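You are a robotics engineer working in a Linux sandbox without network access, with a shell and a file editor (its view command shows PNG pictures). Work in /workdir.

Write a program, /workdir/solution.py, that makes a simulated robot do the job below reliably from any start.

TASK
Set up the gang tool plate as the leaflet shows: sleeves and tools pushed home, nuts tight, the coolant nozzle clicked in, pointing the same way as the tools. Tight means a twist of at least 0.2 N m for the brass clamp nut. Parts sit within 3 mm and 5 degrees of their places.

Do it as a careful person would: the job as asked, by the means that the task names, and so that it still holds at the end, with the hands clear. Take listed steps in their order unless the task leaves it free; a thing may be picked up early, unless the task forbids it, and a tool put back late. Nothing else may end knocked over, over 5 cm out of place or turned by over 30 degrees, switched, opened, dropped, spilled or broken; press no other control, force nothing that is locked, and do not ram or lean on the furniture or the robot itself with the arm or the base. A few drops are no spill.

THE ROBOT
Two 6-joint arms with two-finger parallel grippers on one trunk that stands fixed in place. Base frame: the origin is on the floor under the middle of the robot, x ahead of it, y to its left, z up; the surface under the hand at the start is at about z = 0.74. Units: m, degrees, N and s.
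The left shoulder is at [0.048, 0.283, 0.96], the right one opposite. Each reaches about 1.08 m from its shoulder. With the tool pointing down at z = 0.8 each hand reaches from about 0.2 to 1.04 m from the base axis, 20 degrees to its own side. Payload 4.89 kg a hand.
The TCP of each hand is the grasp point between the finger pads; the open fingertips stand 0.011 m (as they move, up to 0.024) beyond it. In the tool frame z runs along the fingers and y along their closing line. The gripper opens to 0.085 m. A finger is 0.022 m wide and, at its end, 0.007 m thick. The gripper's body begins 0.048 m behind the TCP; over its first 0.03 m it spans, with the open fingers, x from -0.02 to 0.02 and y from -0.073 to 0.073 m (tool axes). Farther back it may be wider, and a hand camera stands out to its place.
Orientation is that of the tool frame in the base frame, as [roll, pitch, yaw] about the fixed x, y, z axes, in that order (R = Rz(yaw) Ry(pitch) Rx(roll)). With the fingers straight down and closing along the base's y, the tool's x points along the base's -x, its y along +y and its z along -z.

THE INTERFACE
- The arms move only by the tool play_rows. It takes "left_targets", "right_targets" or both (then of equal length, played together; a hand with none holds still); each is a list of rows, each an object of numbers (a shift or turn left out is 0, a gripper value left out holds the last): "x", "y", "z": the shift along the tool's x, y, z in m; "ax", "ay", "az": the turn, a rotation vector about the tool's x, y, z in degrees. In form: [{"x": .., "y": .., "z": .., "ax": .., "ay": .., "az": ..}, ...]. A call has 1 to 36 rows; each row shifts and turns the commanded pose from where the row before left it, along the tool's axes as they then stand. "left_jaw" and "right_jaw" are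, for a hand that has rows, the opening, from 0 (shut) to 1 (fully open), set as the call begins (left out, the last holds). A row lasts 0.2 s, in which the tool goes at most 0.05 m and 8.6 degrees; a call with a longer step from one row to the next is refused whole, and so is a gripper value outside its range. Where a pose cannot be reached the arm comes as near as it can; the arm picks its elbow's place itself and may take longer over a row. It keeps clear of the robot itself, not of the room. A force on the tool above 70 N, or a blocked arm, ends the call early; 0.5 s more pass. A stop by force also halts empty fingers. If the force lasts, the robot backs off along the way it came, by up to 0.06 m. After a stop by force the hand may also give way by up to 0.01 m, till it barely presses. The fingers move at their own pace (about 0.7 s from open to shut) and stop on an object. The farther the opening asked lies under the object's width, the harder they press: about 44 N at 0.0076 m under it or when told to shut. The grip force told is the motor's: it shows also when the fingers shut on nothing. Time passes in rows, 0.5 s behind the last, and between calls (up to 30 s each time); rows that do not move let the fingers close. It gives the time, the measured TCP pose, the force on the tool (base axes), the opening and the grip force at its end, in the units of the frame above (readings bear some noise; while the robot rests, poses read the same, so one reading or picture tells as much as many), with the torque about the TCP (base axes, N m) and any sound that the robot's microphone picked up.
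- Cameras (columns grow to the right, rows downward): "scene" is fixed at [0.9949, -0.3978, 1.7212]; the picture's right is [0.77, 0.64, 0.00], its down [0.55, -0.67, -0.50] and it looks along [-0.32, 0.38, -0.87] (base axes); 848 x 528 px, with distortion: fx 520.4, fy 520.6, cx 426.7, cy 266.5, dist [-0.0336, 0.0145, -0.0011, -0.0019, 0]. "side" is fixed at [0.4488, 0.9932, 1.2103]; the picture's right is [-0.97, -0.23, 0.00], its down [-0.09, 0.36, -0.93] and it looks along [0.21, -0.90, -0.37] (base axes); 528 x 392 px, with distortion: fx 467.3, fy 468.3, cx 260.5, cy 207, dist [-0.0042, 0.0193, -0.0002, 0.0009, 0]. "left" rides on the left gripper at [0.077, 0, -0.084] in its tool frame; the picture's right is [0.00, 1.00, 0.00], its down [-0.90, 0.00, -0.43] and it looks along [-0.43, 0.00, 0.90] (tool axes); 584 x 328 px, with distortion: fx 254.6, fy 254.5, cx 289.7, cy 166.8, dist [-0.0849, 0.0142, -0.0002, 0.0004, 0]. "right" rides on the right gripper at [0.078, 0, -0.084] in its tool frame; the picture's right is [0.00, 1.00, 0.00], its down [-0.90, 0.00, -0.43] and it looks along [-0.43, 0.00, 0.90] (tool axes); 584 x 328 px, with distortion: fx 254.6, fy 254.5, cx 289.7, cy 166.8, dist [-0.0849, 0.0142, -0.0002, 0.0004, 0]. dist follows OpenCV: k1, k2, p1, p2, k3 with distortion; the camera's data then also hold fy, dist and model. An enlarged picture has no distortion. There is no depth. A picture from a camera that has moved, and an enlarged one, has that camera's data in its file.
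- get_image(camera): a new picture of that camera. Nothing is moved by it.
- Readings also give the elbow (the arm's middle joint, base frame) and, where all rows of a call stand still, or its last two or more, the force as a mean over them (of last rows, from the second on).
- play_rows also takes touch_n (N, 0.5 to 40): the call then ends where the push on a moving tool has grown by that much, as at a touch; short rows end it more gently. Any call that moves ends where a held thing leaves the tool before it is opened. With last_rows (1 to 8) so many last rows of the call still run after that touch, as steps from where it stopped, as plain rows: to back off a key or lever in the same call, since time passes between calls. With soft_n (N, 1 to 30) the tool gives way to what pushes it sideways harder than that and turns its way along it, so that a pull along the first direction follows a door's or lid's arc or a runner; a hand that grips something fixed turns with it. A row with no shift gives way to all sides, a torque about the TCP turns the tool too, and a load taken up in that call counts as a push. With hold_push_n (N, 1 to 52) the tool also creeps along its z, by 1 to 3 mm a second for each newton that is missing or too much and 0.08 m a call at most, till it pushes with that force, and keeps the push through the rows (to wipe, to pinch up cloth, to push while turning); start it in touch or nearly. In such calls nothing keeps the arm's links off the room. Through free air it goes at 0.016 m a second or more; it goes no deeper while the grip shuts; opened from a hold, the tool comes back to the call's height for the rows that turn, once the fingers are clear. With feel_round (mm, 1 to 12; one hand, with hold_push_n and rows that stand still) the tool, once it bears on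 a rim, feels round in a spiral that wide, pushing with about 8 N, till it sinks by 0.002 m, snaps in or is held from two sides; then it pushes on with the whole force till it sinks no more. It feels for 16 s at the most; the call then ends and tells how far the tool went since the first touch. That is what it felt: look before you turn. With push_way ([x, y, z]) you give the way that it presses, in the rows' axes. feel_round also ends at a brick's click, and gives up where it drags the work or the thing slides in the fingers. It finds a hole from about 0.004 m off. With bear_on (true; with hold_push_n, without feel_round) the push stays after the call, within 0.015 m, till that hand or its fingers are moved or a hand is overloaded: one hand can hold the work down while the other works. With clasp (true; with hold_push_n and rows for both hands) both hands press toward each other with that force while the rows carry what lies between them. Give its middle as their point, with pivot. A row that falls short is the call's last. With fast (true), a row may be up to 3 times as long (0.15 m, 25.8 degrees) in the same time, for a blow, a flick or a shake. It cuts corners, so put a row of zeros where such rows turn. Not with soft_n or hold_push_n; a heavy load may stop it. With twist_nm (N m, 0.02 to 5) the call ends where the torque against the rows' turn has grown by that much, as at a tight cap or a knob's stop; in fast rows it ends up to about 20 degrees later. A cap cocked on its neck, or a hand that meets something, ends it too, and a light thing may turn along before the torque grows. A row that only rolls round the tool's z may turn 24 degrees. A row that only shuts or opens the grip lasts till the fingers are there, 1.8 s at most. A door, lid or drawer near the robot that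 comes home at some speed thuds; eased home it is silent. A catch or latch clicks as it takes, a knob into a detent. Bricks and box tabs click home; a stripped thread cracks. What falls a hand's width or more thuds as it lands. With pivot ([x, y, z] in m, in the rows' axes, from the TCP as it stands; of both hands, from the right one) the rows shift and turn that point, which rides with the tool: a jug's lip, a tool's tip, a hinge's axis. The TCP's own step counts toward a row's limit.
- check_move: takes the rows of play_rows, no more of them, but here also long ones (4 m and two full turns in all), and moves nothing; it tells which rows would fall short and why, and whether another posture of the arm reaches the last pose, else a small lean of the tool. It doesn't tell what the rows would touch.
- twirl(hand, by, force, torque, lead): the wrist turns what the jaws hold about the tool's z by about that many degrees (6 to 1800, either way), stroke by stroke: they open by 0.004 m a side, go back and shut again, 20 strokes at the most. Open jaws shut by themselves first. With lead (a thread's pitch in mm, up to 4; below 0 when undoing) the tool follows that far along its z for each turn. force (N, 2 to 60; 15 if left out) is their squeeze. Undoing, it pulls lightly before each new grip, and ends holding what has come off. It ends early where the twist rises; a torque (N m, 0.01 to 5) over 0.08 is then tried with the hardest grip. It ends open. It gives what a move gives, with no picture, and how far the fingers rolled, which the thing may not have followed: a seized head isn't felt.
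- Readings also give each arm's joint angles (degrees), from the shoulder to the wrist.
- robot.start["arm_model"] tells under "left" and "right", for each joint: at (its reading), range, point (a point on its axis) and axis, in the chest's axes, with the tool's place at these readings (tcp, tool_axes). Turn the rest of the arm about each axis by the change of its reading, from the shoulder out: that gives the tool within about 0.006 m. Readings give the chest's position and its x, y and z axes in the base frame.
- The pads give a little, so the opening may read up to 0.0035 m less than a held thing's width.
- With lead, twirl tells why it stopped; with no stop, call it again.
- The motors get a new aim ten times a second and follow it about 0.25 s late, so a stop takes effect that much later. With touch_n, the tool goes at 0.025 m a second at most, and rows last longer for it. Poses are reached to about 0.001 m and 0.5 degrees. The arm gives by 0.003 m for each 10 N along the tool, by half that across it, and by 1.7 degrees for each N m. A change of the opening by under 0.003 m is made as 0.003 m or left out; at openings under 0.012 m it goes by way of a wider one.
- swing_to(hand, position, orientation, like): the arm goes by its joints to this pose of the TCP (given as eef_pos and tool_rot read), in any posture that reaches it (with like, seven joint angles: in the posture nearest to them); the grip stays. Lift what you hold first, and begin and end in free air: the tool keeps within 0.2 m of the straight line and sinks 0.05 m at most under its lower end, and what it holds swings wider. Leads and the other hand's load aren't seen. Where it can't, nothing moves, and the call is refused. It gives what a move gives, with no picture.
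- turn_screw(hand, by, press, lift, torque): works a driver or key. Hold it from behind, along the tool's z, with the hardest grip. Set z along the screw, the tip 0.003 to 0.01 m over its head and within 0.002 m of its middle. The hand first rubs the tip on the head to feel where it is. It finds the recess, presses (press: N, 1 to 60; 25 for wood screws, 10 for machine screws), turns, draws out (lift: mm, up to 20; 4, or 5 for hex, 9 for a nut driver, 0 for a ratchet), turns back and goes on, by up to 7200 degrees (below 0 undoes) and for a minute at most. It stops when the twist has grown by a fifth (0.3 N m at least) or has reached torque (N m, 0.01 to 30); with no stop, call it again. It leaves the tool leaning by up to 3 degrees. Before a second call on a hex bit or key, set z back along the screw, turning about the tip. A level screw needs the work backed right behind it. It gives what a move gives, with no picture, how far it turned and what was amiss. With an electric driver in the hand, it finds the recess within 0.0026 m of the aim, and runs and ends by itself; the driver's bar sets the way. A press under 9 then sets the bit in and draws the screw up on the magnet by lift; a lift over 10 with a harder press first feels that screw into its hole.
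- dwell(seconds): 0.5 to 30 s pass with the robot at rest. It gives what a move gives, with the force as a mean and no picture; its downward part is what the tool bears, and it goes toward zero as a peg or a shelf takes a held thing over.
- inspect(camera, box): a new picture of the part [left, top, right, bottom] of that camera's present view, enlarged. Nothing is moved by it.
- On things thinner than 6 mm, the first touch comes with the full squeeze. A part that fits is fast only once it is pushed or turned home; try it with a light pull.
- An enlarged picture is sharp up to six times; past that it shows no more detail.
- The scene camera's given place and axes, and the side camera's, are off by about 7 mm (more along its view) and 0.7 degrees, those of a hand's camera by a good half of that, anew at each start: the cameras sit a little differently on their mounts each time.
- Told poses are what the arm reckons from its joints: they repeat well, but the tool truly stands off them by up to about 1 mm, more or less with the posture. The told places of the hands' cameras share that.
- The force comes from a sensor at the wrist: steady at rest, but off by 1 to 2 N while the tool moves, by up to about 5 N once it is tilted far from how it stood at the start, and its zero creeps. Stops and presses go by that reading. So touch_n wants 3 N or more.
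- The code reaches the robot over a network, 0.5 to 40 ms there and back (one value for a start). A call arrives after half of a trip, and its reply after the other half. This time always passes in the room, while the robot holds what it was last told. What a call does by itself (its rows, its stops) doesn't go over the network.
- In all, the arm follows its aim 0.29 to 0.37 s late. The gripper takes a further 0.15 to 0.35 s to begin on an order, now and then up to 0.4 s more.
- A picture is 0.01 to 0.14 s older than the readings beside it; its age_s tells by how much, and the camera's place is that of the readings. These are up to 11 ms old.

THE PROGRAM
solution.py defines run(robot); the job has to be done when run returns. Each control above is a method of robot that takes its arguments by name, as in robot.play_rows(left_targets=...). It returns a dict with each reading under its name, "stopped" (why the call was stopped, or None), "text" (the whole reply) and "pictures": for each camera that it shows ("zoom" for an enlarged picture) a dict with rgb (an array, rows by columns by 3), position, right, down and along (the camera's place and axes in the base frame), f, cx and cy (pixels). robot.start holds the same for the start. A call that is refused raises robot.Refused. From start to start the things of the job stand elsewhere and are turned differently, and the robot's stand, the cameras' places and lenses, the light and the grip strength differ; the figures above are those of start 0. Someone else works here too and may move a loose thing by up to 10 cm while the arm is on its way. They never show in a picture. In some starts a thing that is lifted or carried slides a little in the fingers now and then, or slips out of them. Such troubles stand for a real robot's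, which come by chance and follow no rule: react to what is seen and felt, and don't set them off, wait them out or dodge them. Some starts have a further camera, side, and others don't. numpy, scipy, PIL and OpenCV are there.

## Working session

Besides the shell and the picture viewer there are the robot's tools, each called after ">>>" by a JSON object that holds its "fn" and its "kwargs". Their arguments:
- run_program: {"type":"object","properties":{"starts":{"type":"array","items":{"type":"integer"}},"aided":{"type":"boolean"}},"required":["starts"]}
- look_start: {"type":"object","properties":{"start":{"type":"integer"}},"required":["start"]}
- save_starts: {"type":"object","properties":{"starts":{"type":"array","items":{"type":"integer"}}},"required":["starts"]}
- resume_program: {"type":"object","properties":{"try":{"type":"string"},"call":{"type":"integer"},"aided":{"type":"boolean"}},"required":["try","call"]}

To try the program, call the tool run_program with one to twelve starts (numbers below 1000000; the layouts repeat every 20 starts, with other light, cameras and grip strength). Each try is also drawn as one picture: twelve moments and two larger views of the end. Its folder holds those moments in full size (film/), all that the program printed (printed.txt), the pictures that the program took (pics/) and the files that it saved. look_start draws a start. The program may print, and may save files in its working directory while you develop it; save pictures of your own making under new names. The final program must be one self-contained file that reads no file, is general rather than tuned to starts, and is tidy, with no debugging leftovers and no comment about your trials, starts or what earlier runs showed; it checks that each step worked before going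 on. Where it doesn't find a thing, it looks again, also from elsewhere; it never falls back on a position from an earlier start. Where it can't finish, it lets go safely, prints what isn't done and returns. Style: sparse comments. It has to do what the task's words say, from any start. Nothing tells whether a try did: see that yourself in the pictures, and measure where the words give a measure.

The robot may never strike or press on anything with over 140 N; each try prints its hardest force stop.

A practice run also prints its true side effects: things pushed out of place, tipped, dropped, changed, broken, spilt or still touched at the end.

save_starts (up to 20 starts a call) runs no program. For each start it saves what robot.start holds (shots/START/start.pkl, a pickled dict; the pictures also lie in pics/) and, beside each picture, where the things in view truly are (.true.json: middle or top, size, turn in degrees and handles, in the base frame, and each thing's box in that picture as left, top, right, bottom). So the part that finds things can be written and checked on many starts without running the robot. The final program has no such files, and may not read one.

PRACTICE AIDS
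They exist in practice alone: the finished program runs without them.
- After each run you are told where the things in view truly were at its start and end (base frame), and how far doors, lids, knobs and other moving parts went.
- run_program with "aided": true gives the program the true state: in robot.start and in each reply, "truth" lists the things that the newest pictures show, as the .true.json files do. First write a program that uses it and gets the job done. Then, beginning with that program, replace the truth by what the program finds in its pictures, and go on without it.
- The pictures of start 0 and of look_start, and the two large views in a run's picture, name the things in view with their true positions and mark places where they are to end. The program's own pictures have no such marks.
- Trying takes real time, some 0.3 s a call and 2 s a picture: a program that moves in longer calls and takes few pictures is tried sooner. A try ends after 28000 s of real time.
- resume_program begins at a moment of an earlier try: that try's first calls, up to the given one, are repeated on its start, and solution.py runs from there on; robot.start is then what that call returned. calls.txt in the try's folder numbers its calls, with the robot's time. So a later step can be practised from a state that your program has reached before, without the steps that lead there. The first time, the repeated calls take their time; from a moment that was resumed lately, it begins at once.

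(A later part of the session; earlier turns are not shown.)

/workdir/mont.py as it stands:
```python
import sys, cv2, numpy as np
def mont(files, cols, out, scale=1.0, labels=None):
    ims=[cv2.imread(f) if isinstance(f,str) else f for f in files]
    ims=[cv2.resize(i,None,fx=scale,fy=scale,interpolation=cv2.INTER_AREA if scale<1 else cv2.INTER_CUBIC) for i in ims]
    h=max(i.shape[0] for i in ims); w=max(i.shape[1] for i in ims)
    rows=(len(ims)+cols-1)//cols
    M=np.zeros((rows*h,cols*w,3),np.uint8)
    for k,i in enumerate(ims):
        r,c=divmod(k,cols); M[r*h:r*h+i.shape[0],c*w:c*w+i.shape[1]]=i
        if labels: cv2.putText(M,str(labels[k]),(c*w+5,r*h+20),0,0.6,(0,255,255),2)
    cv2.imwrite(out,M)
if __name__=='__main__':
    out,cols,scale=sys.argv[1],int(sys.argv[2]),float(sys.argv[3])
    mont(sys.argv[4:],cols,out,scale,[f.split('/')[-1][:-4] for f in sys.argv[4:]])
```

>>> {"fn": "run_program", "kwargs": {"starts": [20,22,24,25,28,32,34,37]}}

```text
start 20: the program ran to its end; ended at 1128 s after 705 calls; force stops 0; side effects: none; picture: runs/017_start20/film.png
truly, at the start (base frame, m): gang tool plate middle [0.76, 0.013, 0.775], turned 70.0 degrees; split tool holder middle [0.776, 0.276, 0.76], turned 31.0 degrees; bronze reducing sleeve middle [0.75, -0.216, 0.77], turned -91.0 degrees; red bar stop middle [0.619, -0.326, 0.77], turned -91.0 degrees; split tool holder middle [0.523, 0.173, 0.76], turned -91.0 degrees; bronze reducing sleeve middle [0.749, -0.272, 0.77], turned -91.0 degrees; yellow center drill middle [0.622, -0.214, 0.77], turned -91.0 degrees; split tool holder middle [0.501, 0.364, 0.76], turned 135.0 degrees; bronze reducing sleeve middle [0.748, -0.328, 0.77], turned -91.0 degrees; blue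 twist drill middle [0.61, -0.382, 0.77], turned -91.0 degrees; split tool holder middle [0.89, 0.493, 0.76], turned 122.0 degrees; bronze reducing sleeve middle [0.748, -0.384, 0.77], turned -91.0 degrees; green countersink middle [0.62, -0.27, 0.77], turned -91.0 degrees; brass clamp nut middle [0.621, -0.149, 0.748], turned -86.0 degrees; brass clamp nut middle [0.892, 0.427, 0.748], turned 61.0 degrees; brass clamp nut middle [0.683, 0.274, 0.748], turned -33.0 degrees
truly, at the end (base frame, m): gang tool plate middle [0.762, 0.004, 0.775], turned 84.0 degrees; split tool holder middle [0.751, -0.113, 0.776], turned 83.0 degrees; bronze reducing sleeve middle [0.778, -0.123, 0.777], turned 82.0 degrees; red bar stop middle [0.639, 0.026, 0.75], turned -90.0 degrees; split tool holder middle [0.757, -0.047, 0.776], turned 84.0 degrees; bronze reducing sleeve middle [0.775, -0.056, 0.778], turned 84.0 degrees; yellow center drill middle [0.622, -0.214, 0.77], turned -91.0 degrees; split tool holder middle [0.764, 0.019, 0.776], turned 86.0 degrees; bronze reducing sleeve middle [0.774, 0.011, 0.778], turned 86.0 degrees; blue twist drill middle [0.61, -0.382, 0.77], turned -91.0 degrees; split tool holder middle [0.77, 0.084, 0.776], turned 84.0 degrees; bronze reducing sleeve middle [0.784, 0.076, 0.778], turned 83.0 degrees; green countersink middle [0.621, -0.27, 0.77], turned -91.0 degrees; brass clamp nut middle [0.621, -0.149, 0.748], turned -86.0 degrees; brass clamp nut middle [0.892, 0.427, 0.748], turned 61.0 degrees; brass clamp nut middle [0.683, 0.274, 0.748], turned -33.0 degrees
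dev limit
Not done: red 1, yellow 2, blue 3, green 4, nut 1, nut 2, nut 3, nut 4, nozzle 1
calls 705 t 1127.9 real 2415 fail {'red0': 106.8}

start 22: the program ran to its end; ended at 862 s after 584 calls; force stops 0; side effects: none; picture: runs/017_start22/film.png
truly, at the start (base frame, m): gang tool plate middle [0.605, 0.028, 0.775], turned 172.0 degrees; split tool holder middle [0.773, 0.201, 0.76], turned -57.0 degrees; bronze reducing sleeve middle [0.735, -0.136, 0.77], turned -89.0 degrees; red bar stop middle [0.607, -0.249, 0.77], turned -89.0 degrees; split tool holder middle [0.689, 0.249, 0.76], turned -44.0 degrees; bronze reducing sleeve middle [0.736, -0.192, 0.77], turned -89.0 degrees; yellow center drill middle [0.607, -0.137, 0.77], turned -89.0 degrees; split tool holder middle [0.651, 0.361, 0.76], turned 54.0 degrees; bronze reducing sleeve middle [0.736, -0.248, 0.77], turned -89.0 degrees; blue twist drill middle [0.599, -0.305, 0.77], turned -89.0 degrees; split tool holder middle [0.561, 0.513, 0.76], turned -161.0 degrees; bronze reducing sleeve middle [0.737, -0.304, 0.77], turned -89.0 degrees; green countersink middle [0.607, -0.193, 0.77], turned -89.0 degrees; brass clamp nut middle [0.589, 0.245, 0.748], turned 109.0 degrees; brass clamp nut middle [0.58, 0.391, 0.748], turned 66.0 degrees; brass clamp nut middle [0.419, 0.409, 0.748], turned -70.0 degrees
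truly, at the end (base frame, m): gang tool plate middle [0.605, 0.028, 0.775], turned 172.0 degrees; split tool holder middle [0.721, 0.012, 0.776], turned 172.0 degrees; bronze reducing sleeve middle [0.729, 0.02, 0.778], turned 172.0 degrees; red bar stop middle [0.607, -0.249, 0.77], turned -89.0 degrees; split tool holder middle [0.656, 0.021, 0.776], turned 171.0 degrees; bronze reducing sleeve middle [0.664, 0.029, 0.778], turned 172.0 degrees; yellow center drill middle [0.607, -0.137, 0.77], turned -89.0 degrees; split tool holder middle [0.59, 0.03, 0.776], turned 171.0 degrees; bronze reducing sleeve middle [0.598, 0.038, 0.778], turned 172.0 degrees; blue twist drill middle [0.599, -0.305, 0.77], turned -89.0 degrees; split tool holder middle [0.525, 0.039, 0.776], turned 172.0 degrees; bronze reducing sleeve middle [0.696, 0.245, 0.75], turned 178.0 degrees; green countersink middle [0.607, -0.193, 0.77], turned -89.0 degrees; brass clamp nut middle [0.589, 0.245, 0.748], turned 109.0 degrees; brass clamp nut middle [0.58, 0.391, 0.748], turned 66.0 degrees; brass clamp nut middle [0.419, 0.409, 0.748], turned -70.0 degrees
dev limit
Not done: sleeve 3, sleeve 4, red 1, yellow 2, blue 3, green 4, nut 1, nut 2, nut 3, nut 4, nozzle 1
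calls 584 t 861.6 real 1648 fail {'hol1': 1, 'hol2': 0.3, 'sle2': 105}

start 24: the program ran to its end; ended at 864 s after 601 calls; force stops 0; side effects: none; picture: runs/017_start24/film.png
truly, at the start (base frame, m): gang tool plate middle [0.657, -0.008, 0.775], turned -175.0 degrees; split tool holder middle [0.432, 0.377, 0.76], turned 167.0 degrees; bronze reducing sleeve middle [0.821, -0.107, 0.77], turned -83.0 degrees; red bar stop middle [0.707, -0.234, 0.77], turned -83.0 degrees; split tool holder middle [0.772, 0.155, 0.76], turned -129.0 degrees; bronze reducing sleeve middle [0.828, -0.163, 0.77], turned -83.0 degrees; yellow center drill middle [0.695, -0.122, 0.77], turned -83.0 degrees; split tool holder middle [0.642, 0.146, 0.76], turned -123.0 degrees; bronze reducing sleeve middle [0.835, -0.218, 0.77], turned -83.0 degrees; blue twist drill middle [0.704, -0.29, 0.77], turned -83.0 degrees; split tool holder middle [0.673, 0.385, 0.76], turned -3.0 degrees; bronze reducing sleeve middle [0.841, -0.274, 0.77], turned -83.0 degrees; green countersink middle [0.7, -0.178, 0.77], turned -83.0 degrees; brass clamp nut middle [0.532, 0.285, 0.748], turned 30.0 degrees; brass clamp nut middle [0.814, 0.093, 0.748], turned 11.0 degrees; brass clamp nut middle [0.746, 0.314, 0.748], turned -97.0 degrees
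truly, at the end (base frame, m): gang tool plate middle [0.657, -0.008, 0.775], turned -175.0 degrees; split tool holder middle [0.642, -0.009, 0.776], turned -175.0 degrees; bronze reducing sleeve middle [0.78, 0.05, 0.759], turned -179.0 degrees; red bar stop middle [0.707, -0.234, 0.77], turned -83.0 degrees; split tool holder middle [0.707, -0.003, 0.776], turned -174.0 degrees; bronze reducing sleeve middle [0.828, -0.163, 0.77], turned -83.0 degrees; yellow center drill middle [0.695, -0.122, 0.77], turned -83.0 degrees; split tool holder middle [0.773, 0.003, 0.776], turned -174.0 degrees; bronze reducing sleeve middle [0.835, -0.218, 0.77], turned -83.0 degrees; blue twist drill middle [0.704, -0.29, 0.77], turned -83.0 degrees; split tool holder middle [0.576, -0.015, 0.776], turned -175.0 degrees; bronze reducing sleeve middle [0.723, 0.196, 0.751], turned -150.0 degrees; green countersink middle [0.7, -0.178, 0.77], turned -83.0 degrees; brass clamp nut middle [0.532, 0.285, 0.748], turned 30.0 degrees; brass clamp nut middle [0.814, 0.093, 0.748], turned 11.0 degrees; brass clamp nut middle [0.746, 0.314, 0.748], turned -97.0 degrees
dev limit
Not done: sleeve 1, sleeve 2, sleeve 3, sleeve 4, red 1, yellow 2, blue 3, green 4, nut 1, nut 2, nut 3, nut 4, nozzle 1
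calls 601 t 864.2 real 2035 fail {'hol3': 2, 'sle0': 104.3}

start 25: the program ran to its end; ended at 1945 s after 891 calls; force stops 0; side effects: none; picture: runs/017_start25/film.png
truly, at the start (base frame, m): gang tool plate middle [0.684, -0.075, 0.775], turned 100.0 degrees; split tool holder middle [0.839, 0.281, 0.76], turned 109.0 degrees; bronze reducing sleeve middle [0.777, -0.338, 0.77], turned -91.0 degrees; red bar stop middle [0.646, -0.448, 0.77], turned -91.0 degrees; split tool holder middle [0.582, 0.31, 0.76], turned -10.0 degrees; bronze reducing sleeve middle [0.776, -0.394, 0.77], turned -91.0 degrees; yellow center drill middle [0.65, -0.336, 0.77], turned -91.0 degrees; split tool holder middle [0.512, 0.392, 0.76], turned 104.0 degrees; bronze reducing sleeve middle [0.775, -0.45, 0.77], turned -91.0 degrees; blue twist drill middle [0.636, -0.503, 0.77], turned -91.0 degrees; split tool holder middle [0.757, 0.131, 0.76], turned -103.0 degrees; bronze reducing sleeve middle [0.774, -0.506, 0.77], turned -91.0 degrees; green countersink middle [0.648, -0.392, 0.77], turned -91.0 degrees; brass clamp nut middle [0.548, -0.092, 0.748], turned -99.0 degrees; brass clamp nut middle [0.552, 0.139, 0.748], turned 138.0 degrees; brass clamp nut middle [0.852, 0.069, 0.748], turned 163.0 degrees
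truly, at the end (base frame, m): gang tool plate middle [0.686, -0.074, 0.775], turned 70.0 degrees; split tool holder middle [0.691, -0.06, 0.776], turned 69.0 degrees; bronze reducing sleeve middle [0.653, -0.194, 0.778], turned 69.0 degrees; red bar stop middle [0.682, -0.205, 0.777], turned 69.0 degrees; split tool holder middle [0.669, -0.122, 0.776], turned 69.0 degrees; bronze reducing sleeve middle [0.675, -0.132, 0.778], turned 69.0 degrees; yellow center drill middle [0.703, -0.143, 0.777], turned 70.0 degrees; split tool holder middle [0.713, 0.002, 0.776], turned 69.0 degrees; bronze reducing sleeve middle [0.697, -0.07, 0.778], turned 69.0 degrees; blue twist drill middle [0.735, -0.084, 0.777], turned 69.0 degrees; split tool holder middle [0.647, -0.184, 0.776], turned 69.0 degrees; bronze reducing sleeve middle [0.719, -0.008, 0.778], turned 69.0 degrees; green countersink middle [0.748, -0.019, 0.777], turned 69.0 degrees; brass clamp nut middle [0.683, -0.112, 0.804], turned -107.0 degrees; brass clamp nut middle [0.66, -0.174, 0.804], turned 100.0 degrees; brass clamp nut middle [0.727, 0.013, 0.804], turned -147.0 degrees
dev limit
Not done: nozzle 1
calls 891 t 1944.8 real 5050 fail {'hol0': 0.3, 'stage': 0.5, 'nut0': 1, 'nut1': 2, 'noz0': 99}

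start 28: the program ran to its end; ended at 1535 s after 1039 calls; force stops 0; side effects: none; picture: runs/017_start28/film.png
truly, at the start (base frame, m): gang tool plate middle [0.762, 0.134, 0.775], turned -87.0 degrees; split tool holder middle [0.804, 0.394, 0.76], turned -26.0 degrees; bronze reducing sleeve middle [0.736, -0.122, 0.77], turned -100.0 degrees; red bar stop middle [0.589, -0.21, 0.77], turned -100.0 degrees; split tool holder middle [0.601, 0.044, 0.76], turned 138.0 degrees; bronze reducing sleeve middle [0.726, -0.178, 0.77], turned -100.0 degrees; yellow center drill middle [0.61, -0.1, 0.77], turned -100.0 degrees; split tool holder middle [0.632, 0.139, 0.76], turned -60.0 degrees; bronze reducing sleeve middle [0.716, -0.233, 0.77], turned -100.0 degrees; blue twist drill middle [0.571, -0.264, 0.77], turned -100.0 degrees; split tool holder middle [0.904, 0.434, 0.76], turned -30.0 degrees; bronze reducing sleeve middle [0.707, -0.288, 0.77], turned -100.0 degrees; green countersink middle [0.6, -0.155, 0.77], turned -100.0 degrees; brass clamp nut middle [0.662, 0.32, 0.748], turned 155.0 degrees; brass clamp nut middle [0.508, 0.243, 0.748], turned 159.0 degrees; brass clamp nut middle [0.735, 0.641, 0.748], turned 91.0 degrees
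truly, at the end (base frame, m): gang tool plate middle [0.762, 0.134, 0.775], turned -87.0 degrees; split tool holder middle [0.763, 0.119, 0.776], turned -88.0 degrees; bronze reducing sleeve middle [0.747, 0.257, 0.778], turned -88.0 degrees; red bar stop middle [0.589, -0.21, 0.77], turned -100.0 degrees; split tool holder middle [0.76, 0.184, 0.776], turned -87.0 degrees; bronze reducing sleeve middle [0.751, 0.191, 0.778], turned -87.0 degrees; yellow center drill middle [0.61, -0.1, 0.77], turned -100.0 degrees; split tool holder middle [0.757, 0.251, 0.776], turned -88.0 degrees; bronze reducing sleeve middle [0.754, 0.125, 0.778], turned -88.0 degrees; blue twist drill middle [0.571, -0.264, 0.77], turned -100.0 degrees; split tool holder middle [0.83, 0.069, 0.76], turned -94.0 degrees; bronze reducing sleeve middle [0.759, 0.057, 0.767], turned -89.0 degrees; green countersink middle [0.6, -0.155, 0.77], turned -100.0 degrees; brass clamp nut middle [0.662, 0.32, 0.748], turned 155.0 degrees; brass clamp nut middle [0.508, 0.243, 0.748], turned 159.0 degrees; brass clamp nut middle [0.735, 0.641, 0.748], turned 91.0 degrees
dev limit
Not done: sleeve 4, red 1, yellow 2, blue 3, green 4, nut 1, nut 2, nut 3, nut 4, nozzle 1
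calls 1039 t 1535.1 real 2851 fail {'sle3': 107}

start 32: the program ran to its end; ended at 904 s after 617 calls; force stops 0; side effects: none; picture: runs/017_start32/film.png
truly, at the start (base frame, m): gang tool plate middle [0.74, 0.021, 0.775], turned 19.0 degrees; split tool holder middle [0.697, 0.262, 0.76], turned 155.0 degrees; bronze reducing sleeve middle [0.866, -0.131, 0.77], turned -87.0 degrees; red bar stop middle [0.743, -0.25, 0.77], turned -87.0 degrees; split tool holder middle [0.805, 0.237, 0.76], turned -164.0 degrees; bronze reducing sleeve middle [0.869, -0.187, 0.77], turned -87.0 degrees; yellow center drill middle [0.738, -0.138, 0.77], turned -87.0 degrees; split tool holder middle [0.544, 0.335, 0.76], turned 111.0 degrees; bronze reducing sleeve middle [0.872, -0.243, 0.77], turned -87.0 degrees; blue twist drill middle [0.737, -0.306, 0.77], turned -87.0 degrees; split tool holder middle [0.786, 0.369, 0.76], turned -66.0 degrees; bronze reducing sleeve middle [0.875, -0.299, 0.77], turned -87.0 degrees; green countersink middle [0.74, -0.194, 0.77], turned -87.0 degrees; brass clamp nut middle [0.779, 0.133, 0.748], turned 102.0 degrees; brass clamp nut middle [0.581, 0.428, 0.748], turned -176.0 degrees; brass clamp nut middle [0.998, 0.365, 0.748], turned 32.0 degrees
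truly, at the end (base frame, m): gang tool plate middle [0.635, -0.025, 0.775], turned 34.0 degrees; split tool holder middle [0.538, -0.09, 0.776], turned 34.0 degrees; bronze reducing sleeve middle [0.559, -0.131, 0.76], turned 41.0 degrees; red bar stop middle [0.743, -0.25, 0.77], turned -87.0 degrees; split tool holder middle [0.648, -0.016, 0.776], turned 34.0 degrees; bronze reducing sleeve middle [0.869, -0.187, 0.77], turned -87.0 degrees; yellow center drill middle [0.738, -0.138, 0.77], turned -87.0 degrees; split tool holder middle [0.593, -0.053, 0.776], turned 34.0 degrees; bronze reducing sleeve middle [0.542, -0.246, 0.75], turned 22.0 degrees; blue twist drill middle [0.737, -0.306, 0.77], turned -87.0 degrees; split tool holder middle [0.693, 0.014, 0.776], turned 34.0 degrees; bronze reducing sleeve middle [0.466, -0.171, 0.75], turned 32.0 degrees; green countersink middle [0.74, -0.194, 0.77], turned -87.0 degrees; brass clamp nut middle [0.779, 0.133, 0.748], turned 102.0 degrees; brass clamp nut middle [0.581, 0.428, 0.748], turned -176.0 degrees; brass clamp nut middle [0.998, 0.365, 0.748], turned 32.0 degrees
dev limit
Not done: sleeve 1, sleeve 2, sleeve 3, sleeve 4, red 1, yellow 2, blue 3, green 4, nut 1, nut 2, nut 3, nut 4, nozzle 1
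calls 617 t 904.4 real 1847 fail {'hol0': 0.6, 'hol3': 0.3, 'sle0': 105.3}

start 34: the program ran to its end; ended at 1900 s after 810 calls; force stops 0; side effects: none; picture: runs/017_start34/film.png
truly, at the start (base frame, m): gang tool plate middle [0.589, -0.136, 0.775], turned -4.0 degrees; split tool holder middle [0.828, 0.372, 0.76], turned 4.0 degrees; bronze reducing sleeve middle [0.72, -0.277, 0.77], turned -100.0 degrees; red bar stop middle [0.574, -0.366, 0.77], turned -100.0 degrees; split tool holder middle [0.606, 0.024, 0.76], turned -99.0 degrees; bronze reducing sleeve middle [0.71, -0.332, 0.77], turned -100.0 degrees; yellow center drill middle [0.594, -0.256, 0.77], turned -100.0 degrees; split tool holder middle [0.448, 0.096, 0.76], turned -32.0 degrees; bronze reducing sleeve middle [0.701, -0.388, 0.77], turned -100.0 degrees; blue twist drill middle [0.555, -0.42, 0.77], turned -100.0 degrees; split tool holder middle [0.737, 0.06, 0.76], turned 9.0 degrees; bronze reducing sleeve middle [0.691, -0.443, 0.77], turned -100.0 degrees; green countersink middle [0.584, -0.311, 0.77], turned -100.0 degrees; brass clamp nut middle [0.753, -0.069, 0.748], turned 14.0 degrees; brass clamp nut middle [0.824, 0.218, 0.748], turned 36.0 degrees; brass clamp nut middle [0.832, 0.077, 0.748], turned 53.0 degrees
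truly, at the end (base frame, m): gang tool plate middle [0.56, -0.099, 0.775], turned -4.0 degrees; split tool holder middle [0.641, -0.105, 0.776], turned -6.0 degrees; bronze reducing sleeve middle [0.436, -0.099, 0.778], turned -4.0 degrees; red bar stop middle [0.433, -0.13, 0.777], turned -4.0 degrees; split tool holder middle [0.575, -0.1, 0.776], turned -5.0 degrees; bronze reducing sleeve middle [0.633, -0.114, 0.778], turned -5.0 degrees; yellow center drill middle [0.498, -0.133, 0.777], turned -5.0 degrees; split tool holder middle [0.509, -0.095, 0.776], turned -6.0 degrees; bronze reducing sleeve middle [0.501, -0.104, 0.778], turned -5.0 degrees; blue twist drill middle [0.564, -0.149, 0.777], turned -5.0 degrees; split tool holder middle [0.443, -0.09, 0.776], turned -4.0 degrees; bronze reducing sleeve middle [0.567, -0.109, 0.778], turned -5.0 degrees; green countersink middle [0.63, -0.144, 0.777], turned -6.0 degrees; brass clamp nut middle [0.457, -0.1, 0.804], turned 2.0 degrees; brass clamp nut middle [0.654, -0.115, 0.804], turned -171.0 degrees; brass clamp nut middle [0.588, -0.11, 0.804], turned 18.0 degrees
dev limit
Not done: nozzle 1
calls 810 t 1899.8 real 4943 fail {'hol0': 0.3, 'sle1': 1, 'sle3': 0.3, 'stage': 0.5, 'noz0': 104}

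start 37: the program ran to its end; ended at 1978 s after 929 calls; force stops 0; side effects: none; picture: runs/017_start37/film.png
truly, at the start (base frame, m): gang tool plate middle [0.713, -0.036, 0.775], turned -91.0 degrees; split tool holder middle [0.511, 0.062, 0.76], turned 65.0 degrees; bronze reducing sleeve middle [0.768, -0.26, 0.77], turned -90.0 degrees; red bar stop middle [0.639, -0.371, 0.77], turned -90.0 degrees; split tool holder middle [0.431, 0.208, 0.76], turned -27.0 degrees; bronze reducing sleeve middle [0.768, -0.316, 0.77], turned -90.0 degrees; yellow center drill middle [0.641, -0.259, 0.77], turned -90.0 degrees; split tool holder middle [0.643, 0.259, 0.76], turned 122.0 degrees; bronze reducing sleeve middle [0.768, -0.372, 0.77], turned -90.0 degrees; blue twist drill middle [0.629, -0.427, 0.77], turned -90.0 degrees; split tool holder middle [0.507, 0.192, 0.76], turned -158.0 degrees; bronze reducing sleeve middle [0.767, -0.428, 0.77], turned -90.0 degrees; green countersink middle [0.639, -0.315, 0.77], turned -90.0 degrees; brass clamp nut middle [0.62, -0.075, 0.748], turned -126.0 degrees; brass clamp nut middle [0.512, -0.167, 0.748], turned -75.0 degrees; brass clamp nut middle [0.666, 0.192, 0.748], turned 3.0 degrees
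truly, at the end (base frame, m): gang tool plate middle [0.713, -0.036, 0.775], turned -91.0 degrees; split tool holder middle [0.714, 0.015, 0.776], turned -92.0 degrees; bronze reducing sleeve middle [0.707, 0.088, 0.778], turned -93.0 degrees; red bar stop middle [0.676, 0.09, 0.777], turned -93.0 degrees; split tool holder middle [0.713, -0.051, 0.776], turned -92.0 degrees; bronze reducing sleeve middle [0.705, 0.022, 0.778], turned -92.0 degrees; yellow center drill middle [0.675, 0.023, 0.777], turned -92.0 degrees; split tool holder middle [0.712, -0.117, 0.776], turned -93.0 degrees; bronze reducing sleeve middle [0.704, -0.044, 0.778], turned -92.0 degrees; blue twist drill middle [0.663, -0.043, 0.777], turned -91.0 degrees; split tool holder middle [0.716, 0.081, 0.776], turned -93.0 degrees; bronze reducing sleeve middle [0.703, -0.11, 0.778], turned -93.0 degrees; green countersink middle [0.672, -0.108, 0.777], turned -93.0 degrees; brass clamp nut middle [0.705, 0.001, 0.804], turned -76.0 degrees; brass clamp nut middle [0.703, -0.065, 0.804], turned -98.0 degrees; brass clamp nut middle [0.702, -0.131, 0.804], turned -34.0 degrees
dev limit
Not done: nozzle 1
calls 929 t 1978.3 real 5314 fail {'stage': 0.5, 'noz0': 99}
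```

```bash
cd /workdir && cat > dev/pushes.py <<'E'
import re,sys,glob
for run in sys.argv[1:]:
  for f in sorted(glob.glob(f'/workdir/runs/{run}*/log.txt')):
    out=[];cur=None
    for l in open(f):
        m=re.search(r"c(\d+) t\d+ (push|measure|poke|trouble|moved|detour) \('(\w+)', (\d)\) (.*)",l)
        if not m: continue
        n=[float(x) for x in re.findall(r'-?\d+\.?\d*(?:e-?\d+)?',m[5].replace('None','9'))]
        k=m[3][:3]+m[4]
        if k!=cur: out.append('| '+k); cur=k
        if m[2]=='poke': out.append('p%.0f'%n[3])
        elif m[2]=='push': out.append('%d:%.0f'%(n[0],n[3]))
        elif m[2]=='measure': out.append('M%.1f'%(n[4]))
        elif m[2]=='detour': out.append('D')
        else: out.append('<c%s %s>'%(m[1],' '.join(m[5].split()[-3:])))
    print(f.split('/')[-2],' '.join(out))
E
python dev/pushes.py 017
```

```text
017_start20 | hol0 p5 10:-0 M-0.6 | hol1 p2 p2 p2 p5 10:9 16:-1 M-1.1 | hol2 p5 10:8 16:-1 M-1.2 | hol3 p6 10:-1 M-1.0 | sle0 p-1 p-1 p-1 p0 p-1 p-1 p0 p-1 p10 6:-22 8:-3 10:-1 13:0 16:1 M0.1 | sle1 p-0 p-1 p12 6:-1 8:-0 M0.1 | sle2 p-0 p11 6:-13 8:-2 10:-2 M0.5 | sle3 p10 6:-16 8:-1 10:-1 M0.3 | red0 p12 6:-17 8:-16 10:0 M0.1 <c424 red isn't home> <c431 red lies differently> <c434 red lies differently> <c456 it is held> <c506 there is room> <c522 there is room> <c525 red lies differently> <c569 it is held> <c602 it is held> <c636 red lies differently> <c662 it is held> <c696 it is held>
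017_start22 | hol0 p6 10:9 16:-0 M-0.1 | hol1 <c104 of the fingers> p5 10:-1 M-0.7 | hol2 <c138 where it was> p2 p5 10:-0 M-0.1 | hol3 M-0.5 p6 10:38 16:38 24:-0 M-0.8 | sle0 p11 6:0 8:0 M-0.3 | sle1 p-1 p-0 p-1 p-1 p-1 p11 6:-15 8:-1 10:-1 M-0.0 | sle2 p12 6:-2 8:-1 M-0.2 <c343 sleeve isn't home> <c364 it is held> <c446 it is held> <c472 it is held> <c495 it is held> <c576 it is held>
017_start24 | hol0 p5 10:38 16:38 24:37 34:0 M0.7 | hol1 p5 10:38 16:38 24:-1 M-0.8 | hol2 p5 10:8 16:-0 M-1.1 | hol3 p1 p1 p1 p1 p1 p1 p1 p1 p1 p1 p1 p1 p1 p1 p1 p1 p1 p1 p1 p1 p1 p1 p1 p1 p2 p2 p2 p2 p2 p2 p1 p1 p2 p2 p1 p1 p1 p1 p1 p1 p1 p1 p1 p1 <c345 doesn't go in> p5 10:38 16:38 24:38 34:36 <c381 0.5 to 40> p6 10:10 16:-0 M-1.2 | sle0 p2 <c465 of the fingers> p-0 p-0 p0 <c510 it is held> <c578 around the plate> <c581 around the plate> <c584 around the plate> <c586 around the plate> <c588 around the plate> <c590 around the plate> <c592 around the plate> <c594 around the plate> <c596 around the plate> <c598 around the plate> <c600 around the plate>
017_start25 | hol0 <c78 there is room> p2 p6 10:9 16:-0 M-1.1 | hol1 p5 10:0 M0.0 | hol2 p5 10:38 16:38 24:-0 M-0.6 | hol3 p5 10:0 M-0.3 | sle0 p0 p0 p9 p10 6:-12 8:-10 10:-0 13:-0 M0.3 | sle1 p12 6:-2 8:-2 M-0.3 | sle2 p12 6:-0 8:-0 M0.0 | sle3 p11 6:-2 8:-2 M-0.2 | red0 p11 6:1 8:2 M0.3 | yel1 p11 6:0 8:1 M-0.4 | blu2 p11 6:1 8:1 M0.1 | gre3 p11 6:-0 8:-0 M-0.2 | hol0 M-1.4 | sle0 M-0.6 | red0 M0.0 | hol1 M-1.6 | sle1 M-0.6 | yel1 M-0.2 | hol2 M-1.3 | sle2 M-0.6 | blu2 M0.1 | hol3 M-1.7 | sle3 M-0.7 | gre3 M0.1 | nut0 <c502 doesn't go in> p2 p2 p5 M5.0 M2.9 M1.1 M0.2 M0.9 | nut1 <c604 doesn't go in> p3 p3 p3 p3 p3 p3 <c664 doesn't go in> p6 M4.6 M2.6 M0.6 M-0.4 M0.4 | nut2 p2 p2 p2 p2 p2 p2 p5 M4.9 M2.4 M0.9 M0.4 M1.0 | nut3 p2 p2 p2 p2 p2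 p2 p2 p2 p2 p2 p2 p2 p2 p2 p3 p7 M4.3 M2.0 M0.3 M0.2 M-0.2
017_start28 | hol0 p1 p2 p6 10:10 16:-1 M-0.4 | hol1 p5 10:-0 M-0.4 | hol2 p1 p1 p1 p1 p1 p2 p2 p3 p4 10:9 16:-0 M-0.5 | hol3 p1 p1 p1 p1 p1 p0 p1 p1 p1 p1 p1 p1 p1 p1 p1 p1 p1 p1 p1 p1 p1 p1 p1 p6 10:-0 M0.2 | sle0 p11 6:1 8:1 M0.1 | sle1 p2 p11 6:-10 8:1 10:1 M0.1 | sle2 p11 6:-6 8:2 10:2 13:3 M0.2 | sle3 p3 p10 6:4 8:4 M-8.4 <c456 sleeve isn't home> M-6.3 <c517 to be seen> M-0.1 <c631 to be seen> M-5.1 <c689 to be seen> M-0.1 <c748 to be seen> M-5.0 <c863 to be seen> M-0.1 <c921 to be seen> M-5.0 <c981 to be seen>
017_start32 | hol0 <c74 there is room> <c87 there is room> p6 10:0 M0.3 | hol1 p6 10:-0 M-0.1 | hol2 p6 10:9 16:0 M-0.3 | hol3 p-0 p-0 p-0 p-0 p-0 p-0 p-0 p-0 p-0 p-0 p-0 p-0 p-0 p-0 p-0 p-0 p-0 p-0 p-0 p-0 p-0 p-0 p-0 p-0 p2 p4 10:0 <c308 plate has moved> 10:0 M0.7 | sle0 p3 <c344 of the fingers> <c365 on the sleeve> <c447 it is held> <c457 where it was> <c474 it is held> <c501 it is held> p2 p2 p2 p2 p2 p2 <c609 it is held>
017_start34 | hol0 <c74 there is room> p1 p1 p5 10:0 M-0.2 | hol1 p5 10:-0 M-0.6 | hol2 p1 p0 p6 10:10 16:0 M-0.5 | hol3 p5 10:9 16:-0 M-0.4 | sle0 p11 6:-1 8:-1 M-0.2 | sle1 <c249 of the fingers> p-1 p11 6:-2 8:-2 M0.1 | sle2 p-1 p11 6:-2 8:-2 M0.1 | sle3 D <c335 laid somewhere else> p-2 p-2 p-2 p-1 p-1 p-1 p-1 p10 6:-6 8:-1 10:-1 M-0.1 | red0 p11 6:0 8:1 M-0.3 | yel1 p-1 p-1 p-1 p-2 p12 6:-0 8:-0 M-0.1 | blu2 p11 6:0 8:1 M-0.2 | gre3 p11 6:0 8:0 M-0.2 | hol0 M-0.7 | sle0 M-0.2 | red0 M0.1 | hol1 M-0.3 | sle1 M-0.3 | yel1 M-0.2 | hol2 M-0.4 | sle2 M-0.7 | blu2 M-0.0 | hol3 M-1.0 | sle3 M-0.7 | gre3 M-0.0 | nut0 p2 p2 p4 M3.5 M1.6 M-0.3 M-0.5 M-1.2 | nut1 p2 p2 p1 p1 p4 M4.6 M2.7 M0.5 M0.5 M0.5 | nut2 p6 M4.7 M2.5 M0.3 M0.1 M0.2 | nut3 p4 M4.3 M2.2 M0.4 M-0.0 M0.4 | noz0 <c756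 at a nozzle> <c758 at a nozzle> <c783 at a nozzle> <c783 at a nozzle> <c783 at a nozzle>
017_start37 | hol0 p6 10:-0 M-0.7 | hol1 p5 10:38 16:38 24:8 34:-0 M-1.0 | hol2 p5 10:10 16:-0 M-1.4 | hol3 p2 p2 p1 p1 p1 p6 10:-0 M-0.8 | sle0 p11 6:-1 8:-0 M0.1 | sle1 p0 p-0 p-0 p-1 p0 p-1 p11 6:-1 8:-1 M0.4 | sle2 p-0 p-0 p-0 p-0 p-0 p0 p-1 p10 6:-3 8:-1 10:-1 M0.5 | sle3 p11 6:-2 8:-1 10:-1 M0.2 | red0 p-2 p-2 p-1 p-2 p-2 p-2 p-1 p-2 p-2 p-1 p-1 p-0 p-0 p-0 p-0 p-1 p-1 p-1 p-1 p-1 p12 6:0 8:1 M0.2 | yel1 p-1 p-1 p-2 p-1 p-1 p-0 p-1 p11 6:0 8:0 M0.4 | blu2 p0 p-0 p0 p-0 p1 p-1 p-1 p-1 p-0 p-0 p-0 p0 p-1 p-1 p-1 p-1 p-0 p1 p11 6:1 8:1 M0.5 | gre3 p0 p1 p0 p0 p11 6:1 8:1 M0.3 | hol0 M-0.3 | sle0 M-0.6 | red0 M-0.1 | hol1 M-0.6 | sle1 M-0.3 | yel1 M-0.3 | hol2 M0.0 | sle2 M-0.4 | blu2 M0.2 | hol3 M0.7 | sle3 M-0.5 | gre3 M0.2 | nut0 p3 p3 p2 p5 M3.9 M1.8 M-0.0 M-0.1 M-0.5 | nut1 p6 M3.6 M1.5 M-0.0 M-0.2 M-0.4 | nut2 p6 M3.9 M2.0 M0.1 M0.2 M0.1 | nut3 p6 M4.1 M2.1 M0.5 M0.3 M0.4
```

```bash
cd /workdir && L(){ awk -v a=$2 -v b=$3 '{for(i=1;i<=2;i++) if($i~/^c[0-9]+$/){c=substr($i,2)+0}; if(c>=a&&c<=b)print}' runs/$1/log.txt | cut -c1-${4:-140}; }; declare -f L > dev/L.sh; L 017_start20 420 458; echo; L 017_start22 340 366; cat dev/u6.py
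```

```text
    c420 t646 push ('red', 0) 10 [-8.2 -0.1  0.3][ 0.4  1.1 -0.2] [ 0.1 -0.3  2.4] False
121 c424 t650 plate 0.639 [1.5 0.4 0. ][ 0.   0.  -0.3]
122 c424 t650 measure ('red', 0) 0.348 0.112 [-0.  -0.5  0.1][-0.3 -0.   0. ]
    c424 t650 trouble ('red', 0) the red isn't home
123 c428 t656 identify ['red'] [ 0.78  -0.126  0.755] red[ 774.5 -121.6  750.2][-179.6   88.4  -23.1]0.74 0.615
    c428 t656 pick ('red', 0) right 0.657
124 c430 t662 identify ['red'] [ 0.781 -0.124  0.75 ] red[ 753.1 -118.7  750. ][179.3  88.7 -22.5]0.74 0.486
    c431 t662 moved ('red', 0) the red lies differently
    c431 t662 pick ('red', 0) right 0.668
125 c433 t665 identify ['red'] [ 0.76  -0.121  0.75 ] red[ 758.7 -119.1  766.4][180.   88.5 -21.3]0.756 0.516
    c434 t665 moved ('red', 0) the red lies differently
    c434 t665 pick ('red', 0) right 0.66
126 c436 t669 identify ['red'] [ 0.765 -0.122  0.767] red[ 761.  -119.9  766.7][-180.    87.9  -22.1]0.756 0.599
127 c440 t672 near red 0.511 [-0.9  0.1  0.5][-0.3 -0.9  0.3]
    c444 t678 reach_in 0.000817 None
    c445 t679 closed red 0.0195 [-0.6  0.   0.7][-0.  -0.3 -0. ]
128 c449 t683 held red 0.568 [-0.1 -0.1  2.9][ 0.  35.9 -0.1]
129 c449 t683 plate 0.173 [-0.8  2.5  0. ][0.  0.  0.7]
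    c456 t694 trouble ('red', 0) the red can't be seated as it is held

106 c343 t493 plate 0.59 [-0.   2.5  0. ][0.  0.  0.1]
107 c343 t493 measure ('sleeve', 2) 0.627 0.146 [ 0.  -0.1 -0.2][0.1 0.4 0. ]
    c343 t493 trouble ('sleeve', 2) the sleeve isn't home
    c345 t497 pick ('sleeve', 2) right 0.219
108 c347 t500 identify ['sleeve'] [ 0.732 -0.304  0.77 ] sleeve[ 724.5 -303.6  769.9][179.1  89.9 179.9]C 0.604
109 c351 t503 near sleeve 0.7 [ 0.4  0.  -0.1][-0.   0.5  0. ]
    c357 t511 reach_in -0.000753 None
    c359 t513 closed sleeve 0.0235 [-0.4 -0.  -0.2][-0.   0.1 -0. ]
110 c362 t520 held sleeve 0.64 [-0.1  0.2  0. ][0.  0.2 0.1]
111 c362 t520 plate 0.549 [ 0.1 -0.3  0. ][ 0.   0.  -0.3]
112 c364 t523 held sleeve 0.587 [ 0.3 -0.1 -1.4][ -0.  -36.2  -0.1]
113 c364 t523 plate 0.79 [-0.3 -1.7  0. ][0.  0.  0.2]
    c364 t523 trouble ('sleeve', 2) the sleeve can't be seated as it is held
114 c366 t527 held sleeve 0.873 [-0.1  0.  -0.1][ 0.   0.3 -0. ]
exec(open('/workdir/dev/sh.py').read())
ims=[];lab=[]
for spec in sys.argv[2].split(','):
    st,n=map(int,spec.split(':')); v=lv(f'{sys.argv[1]}_start{st}',n); a=v.extra['args']; sc=v.extra['scene']
    b=Bench(); b.plate=sc['plate']; b.mounted=sc['mounted']; items=[]; screen=None
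    if 'T' in v.extra:
        if isinstance(a[0],tuple): items=[(SHAPES[a[0][0]],v.extra['T'])]; screen=Shape().add(b.assembly(a[0]),b.plate,edges=False)
        elif isinstance(a[0],str): items=[(SHAPES[a[0]],v.extra['T'])]
        else: items=[(b.assembly(),v.extra['T'])]
    ims.append(overlay(v,items,screen=screen)); lab.append(spec)
tile(ims,int(sys.argv[3]) if len(sys.argv)>3 else 3,'v/a.png',labels=lab,w=int(sys.argv[4]) if len(sys.argv)>4 else 1400)
```

```bash
cd /workdir && python dev/u6.py 017 20:121,20:122,22:107,22:112,22:110,22:114 3 1500; cat dev/sh.py; cat dev/base.py
```

```text
exec(open('/workdir/dev/base.py').read())
def lv(run,n): return load_view(glob.glob(f'/workdir/runs/{run}/{n:03d}_*.pkl')[0])
def crop(v,at,r=30,k=5,items=()):
    im=overlay(v,items,k=k); uv=v.project(at)[0]; x,y=int(uv[0]*k),int(uv[1]*k); R=r*k
    im=cv2.copyMakeBorder(im,R,R,R,R,0); return im[max(0,y):max(0,y)+2*R,max(0,x):max(0,x)+2*R]
def tile(ims,cols,name,w=None,labels=None):
    H=max(i.shape[0] for i in ims); W=max(i.shape[1] for i in ims); out=[]
    for j,i in enumerate(ims):
        i=cv2.copyMakeBorder(i,0,H-i.shape[0],0,W-i.shape[1],0).copy()
        if labels: cv2.putText(i,str(labels[j]),(4,16),0,0.55,(0,255,255),2)
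        out.append(i)
    while len(out)%cols: out.append(np.zeros_like(out[0]))
    im=np.vstack([np.hstack(out[i:i+cols]) for i in range(0,len(out),cols)])
    if w: im=cv2.resize(im,(w,int(im.shape[0]*w/im.shape[1])),interpolation=cv2.INTER_AREA)
    cv2.imwrite(name,im)
def hsv(v):
    rgb=v.smooth+1; ratio = rgb / rgb[..., 1:2]
    green = (ratio[..., 0] < 0.94) & (ratio[..., 0] > 0.68) & (abs(ratio[..., 2] - 0.9) < 0.1) & (rgb[..., 1] > 70)
    table = np.median(rgb[green], axis=0) if green.mean() > 0.03 else np.array([108.0, 128.0, 114.0])
    return cv2.cvtColor((rgb * (np.array([0.84, 1.0, 0.89]) / table)).astype(np.float32),cv2.COLOR_RGB2HSV)
import glob, pickle, os, sys
for _f in sorted(glob.glob('/workdir/src/[a-y]_*.py')): exec(compile(open(_f).read(),_f,'exec'))
sys.path.insert(0,'/workdir')
from mont import mont
def load_view(name):
    v=View.__new__(View); v.__dict__.update(pickle.load(open(name,'rb')))
    if v.rgb.ndim<3: v.rgb=cv2.imdecode(v.rgb,1)
    v.smooth=cv2.GaussianBlur(v.rgb.astype(np.float32),(0,0),0.8)
    v.blurs={}; v.screen=Shape() if v.tool is None else Shape().add(finger_shape(v.width),v.tool)
    return v
def overlay(view,items,name=None,k=1,screen=None,own_hand=True):
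    im=cv2.resize(view.rgb[...,::-1],None,fx=k,fy=k,interpolation=cv2.INTER_CUBIC).copy()
    for shape,T in items:
        for u,v in view.outline(shape,T,screen,own_hand)[1]:
            cv2.circle(im,(int(((u+.5)*k-.5)*16),int(((v+.5)*k-.5)*16)),10,(255,0,255),-1,cv2.LINE_AA,4)
    if name: cv2.imwrite(name,im)
    return im
def fmt(T): return str(np.round(T[:3,3]*1e3,1))+str(np.round(Rotation.from_matrix(T[:3,:3]).as_euler('xyz',degrees=True),1))
np.set_printoptions(suppress=True,linewidth=200)
LOG=lambda *a,**k:None
```

View /workdir/v/a.png

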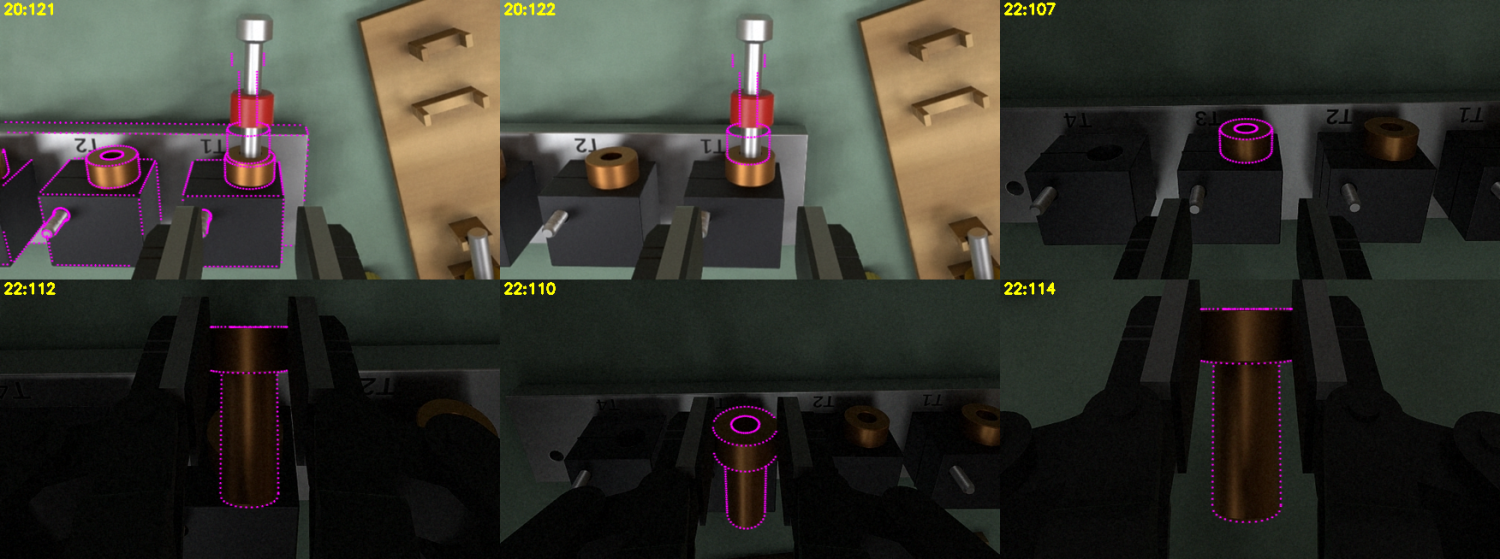

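```bash
cd /workdir && . dev/L.sh; L 017_start24 180 384 | grep -v poke | sed 's/ \+/ /g' | head -34; echo; L 017_start28 215 330 | grep -v poke| sed 's/ \+/ /g' | tail -17;  echo; L 017_start32 185 325 | grep -v poke| sed 's/ \+/ /g' | tail -26
```

```text
061 c194 t265 held holder 0.931 [-0.7 -0.2 -0.1][-0. -0.5 -0. ]
062 c194 t265 plate 1 [-0. 0.1 0. ][ 0. 0. -0.1]
063 c221 t301 held holder 0.891 [0.4 0.1 0.2][-0. 0.6 0.2]
064 c221 t301 plate 1 [-2. -0.5 0. ][ 0. 0. -0.]
065 c245 t334 held holder 0.901 [0. 0.1 0. ][-0. 0. 0.1]
066 c245 t334 plate 1 [-0. 0.3 0. ][0. 0. 0.1]
067 c268 t365 held holder 0.901 [ 0.2 -0.1 0.5][-0. -0. 0.1]
068 c268 t365 plate 1 [-1. -0.1 0. ][0. 0. 0.]
069 c296 t403 held holder 0.931 [-0.5 0.1 -0.5][ 0. -0.8 -0.1]
070 c296 t403 plate 1 [2. 0.3 0. ][0. 0. 0.]
071 c321 t438 held holder 0.921 [ 0.1 0.1 -0.2][ 0. -0.2 -0. ]
072 c321 t438 plate 1 [-1. -0.4 0. ][ 0. 0. -0.2]
 c345 t471 trouble ('holder', 3) the holder doesn't go in
073 c348 t474 held holder 0.903 [ 0.1 -0.4 0.3][-0. -0.1 -0.1]
 c353 t484 pick ('holder', 3) left 0.122
074 c355 t490 identify ['holder'] [ 0.545 -0.15 0.76 ] holder[ 545. -150.2 739.5][ -0. -0.2 179.8]0.74 0.893
075 c359 t492 near holder 0.771 [ 0.4 -0.2 -0. ][ 0. -0. 0.]
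 c365 t501 reach_in -0.000957 None
 c366 t503 closed holder 0.0401 [-0.4 -0. -1. ][ 0. -0. -0.]
076 c369 t507 held holder 0.813 [0.1 0.1 0.2][ 0. 0.3 -0. ]
077 c369 t507 plate 0.692 [4.3 1.1 0. ][0. 0. 0.1]
078 c371 t508 held holder 0.762 [ 0.2 0.1 -0.1][ 0. 0.3 -0.1]
079 c371 t508 plate 0.783 [-0.8 -0.4 0. ][ 0. 0. -0.]
 c377 t517 push ('holder', 3) 10 [-0.8 0.1 37.9][ 0.1 -0.1 0.1] [ 0.8 -0.2 -2.5] False
 c378 t519 push ('holder', 3) 16 [-0.8 0.2 37.8][ 0.1 -0.1 0.1] [ 0.2 0. -1.8] False
 c379 t521 push ('holder', 3) 24 [-0.9 0.2 37.6][-0.3 -0.2 -0. ] [ 0.2 -0.1 -1.6] False
 c380 t523 push ('holder', 3) 34 [-0.7 0. 35.9][-0.3 -0.1 -0.1] [ 0.6 0.2 -5.6] False
 c381 t523 trouble ('holder', 3) play_rows was refused: 45 is not a number from 0.5 to 40
080 c383 t526 held holder 0.863 [-0.1 -0.3 -0. ][-0. 1.1 0. ]

062 c222 t301 held holder 0.919 [ 0.2 -0.3 -0.2][-0. -0.2 -0. ]
063 c222 t301 plate 1 [0.2 2. 0. ][ 0. 0. -0.2]
064 c245 t333 held holder 0.996 [0.2 0.2 0.3][ 0. -0.1 -0. ]
065 c245 t333 plate 1 [-0.1 2. 0. ][0. 0. 0.1]
066 c270 t368 held holder 0.968 [ 0.2 -0.1 0.1][-0. -0.1 0. ]
067 c270 t368 plate 1 [0.1 2. 0. ][ 0. 0. -0.1]
068 c297 t406 held holder 0.969 [-0.3 0.1 0.2][ 0. -0.1 -0. ]
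069 c297 t406 plate 1 [0. 2. 0.][ 0. 0. -0.]
 c314 t436 push ('holder', 3) 10 [-2.2 1.5 -0.3][-0. 0. -0.] [-0.1 -0.4 -2. ] False
070 c318 t439 plate 0.588 [ 0. -9.8 0. ][0. 0. 0.2]
071 c318 t439 measure ('holder', 3) 0.47 0.816 [0. 0.1 0.2][-0.1 0. -0.5]
 c318 t439 pick ('sleeve', 0) left 0.0584
072 c321 t444 identify ['sleeve'] [ 0.73 -0.122 0.77 ] sleeve[ 724.9 -120.6 769.7][179. 89.7 169.1]C 0.775
073 c325 t447 near sleeve 0.845 [-0.2 0. 0.1][ 0.1 0.5 -0. ]

062 c186 t280 held holder 0.828 [ 0.1 -0.1 0.1][ 0. 0. -0.]
063 c186 t280 plate 1 [-1.7 -1.1 0. ][ 0. 0. -0.]
064 c209 t311 held holder 0.818 [-0.1 -0.1 -0.1][ 0. -0.1 -0. ]
065 c209 t311 plate 1 [-1.8 -0.9 0. ][ 0. 0. -0.]
066 c232 t342 held holder 0.876 [-0. 0.1 0.1][ 0. -0.1 0.1]
067 c232 t342 plate 1 [-1.6 -1.2 0. ][ 0. 0. -0.]
068 c255 t374 held holder 0.868 [-0.1 -0.2 -0.1][-0. -0.1 -0.1]
069 c255 t374 plate 1 [-1.7 -1.1 0. ][ 0. 0. -0.1]
070 c276 t402 held holder 0.841 [ 0. -0.1 0.2][ 0. -0.1 0. ]
071 c276 t402 plate 1 [-1.7 -1. 0. ][ 0. 0. -0.]
 c298 t438 push ('holder', 3) 10 [-1.6 -1.8 0.5][0.2 0. 0.1] [-0.6 0.7 -1.2] False
072 c302 t442 plate 0.409 [-1. -1.1 0. ][0. 0. 0.1]
 c308 t448 moved ('holder', 3) the plate has moved
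073 c311 t460 plate 0.714 [0.1 1.2 0. ][0. 0. 0.1]
 c317 t469 reach_in -0.000148 None
 c318 t470 closed holder 0.04 [-0.5 0. -0.1][-0. -0.1 0. ]
 c319 t472 push ('holder', 3) 10 [ 0.3 -0.9 0.5][-0.2 -0.2 0.2] [-0.5 -0.3 1. ] False
074 c323 t477 plate 0.601 [ 0. -0.2 0. ][0. 0. 0.]
075 c323 t477 measure ('holder', 3) 0.439 0.864 [ 0. -0.2 0.7][ 0.3 -0. 1.2]
 c323 t477 pick ('sleeve', 0) right 0.196
076 c325 t479 identify ['sleeve'] [ 0.861 -0.132 0.77 ] sleeve[ 854.7 -131.3 769.7][ 178.5 89.7 -178.3]C 0.705
```

```bash
cd /workdir && python dev/u6.py 017 24:60,24:62,28:61,28:63,32:61,32:63 3 1500; . dev/L.sh;  L 017_start24 190 194 | sed 's/ \+/ /g';  L 017_start28 216 222 | sed 's/ \+/ /g';  L 017_start32 180 186 | sed 's/ \+/ /g'
```

```text
 c192 t264 poke ('holder', 3) [-0.376 -0.404 0. ] 0.898 True [-0.1 -0.4 -2.7]
061 c194 t265 held holder 0.931 [-0.7 -0.2 -0.1][-0. -0.5 -0. ]
062 c194 t265 plate 1 [-0. 0.1 0. ][ 0. 0. -0.1]
 c220 t299 poke ('holder', 3) [-1.826 -0.069 0. ] 0.869 True [ 0.4 0.5 -2.5]
062 c222 t301 held holder 0.919 [ 0.2 -0.3 -0.2][-0. -0.2 -0. ]
063 c222 t301 plate 1 [0.2 2. 0. ][ 0. 0. -0.2]
 c180 t270 reach_in 9.37e-05 None
 c181 t273 closed holder 0.04 [-0.2 -0. -0. ][0. 0. 0.]
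060 c184 t279 held holder 0.855 [-0.2 -0.3 0. ][-0. -0.2 -0.1]
061 c184 t279 plate 0.855 [ 1.3 -0.6 0. ][0. 0. 0.1]
062 c186 t280 held holder 0.828 [ 0.1 -0.1 0.1][ 0. 0. -0.]
063 c186 t280 plate 1 [-1.7 -1.1 0. ][ 0. 0. -0.]
```

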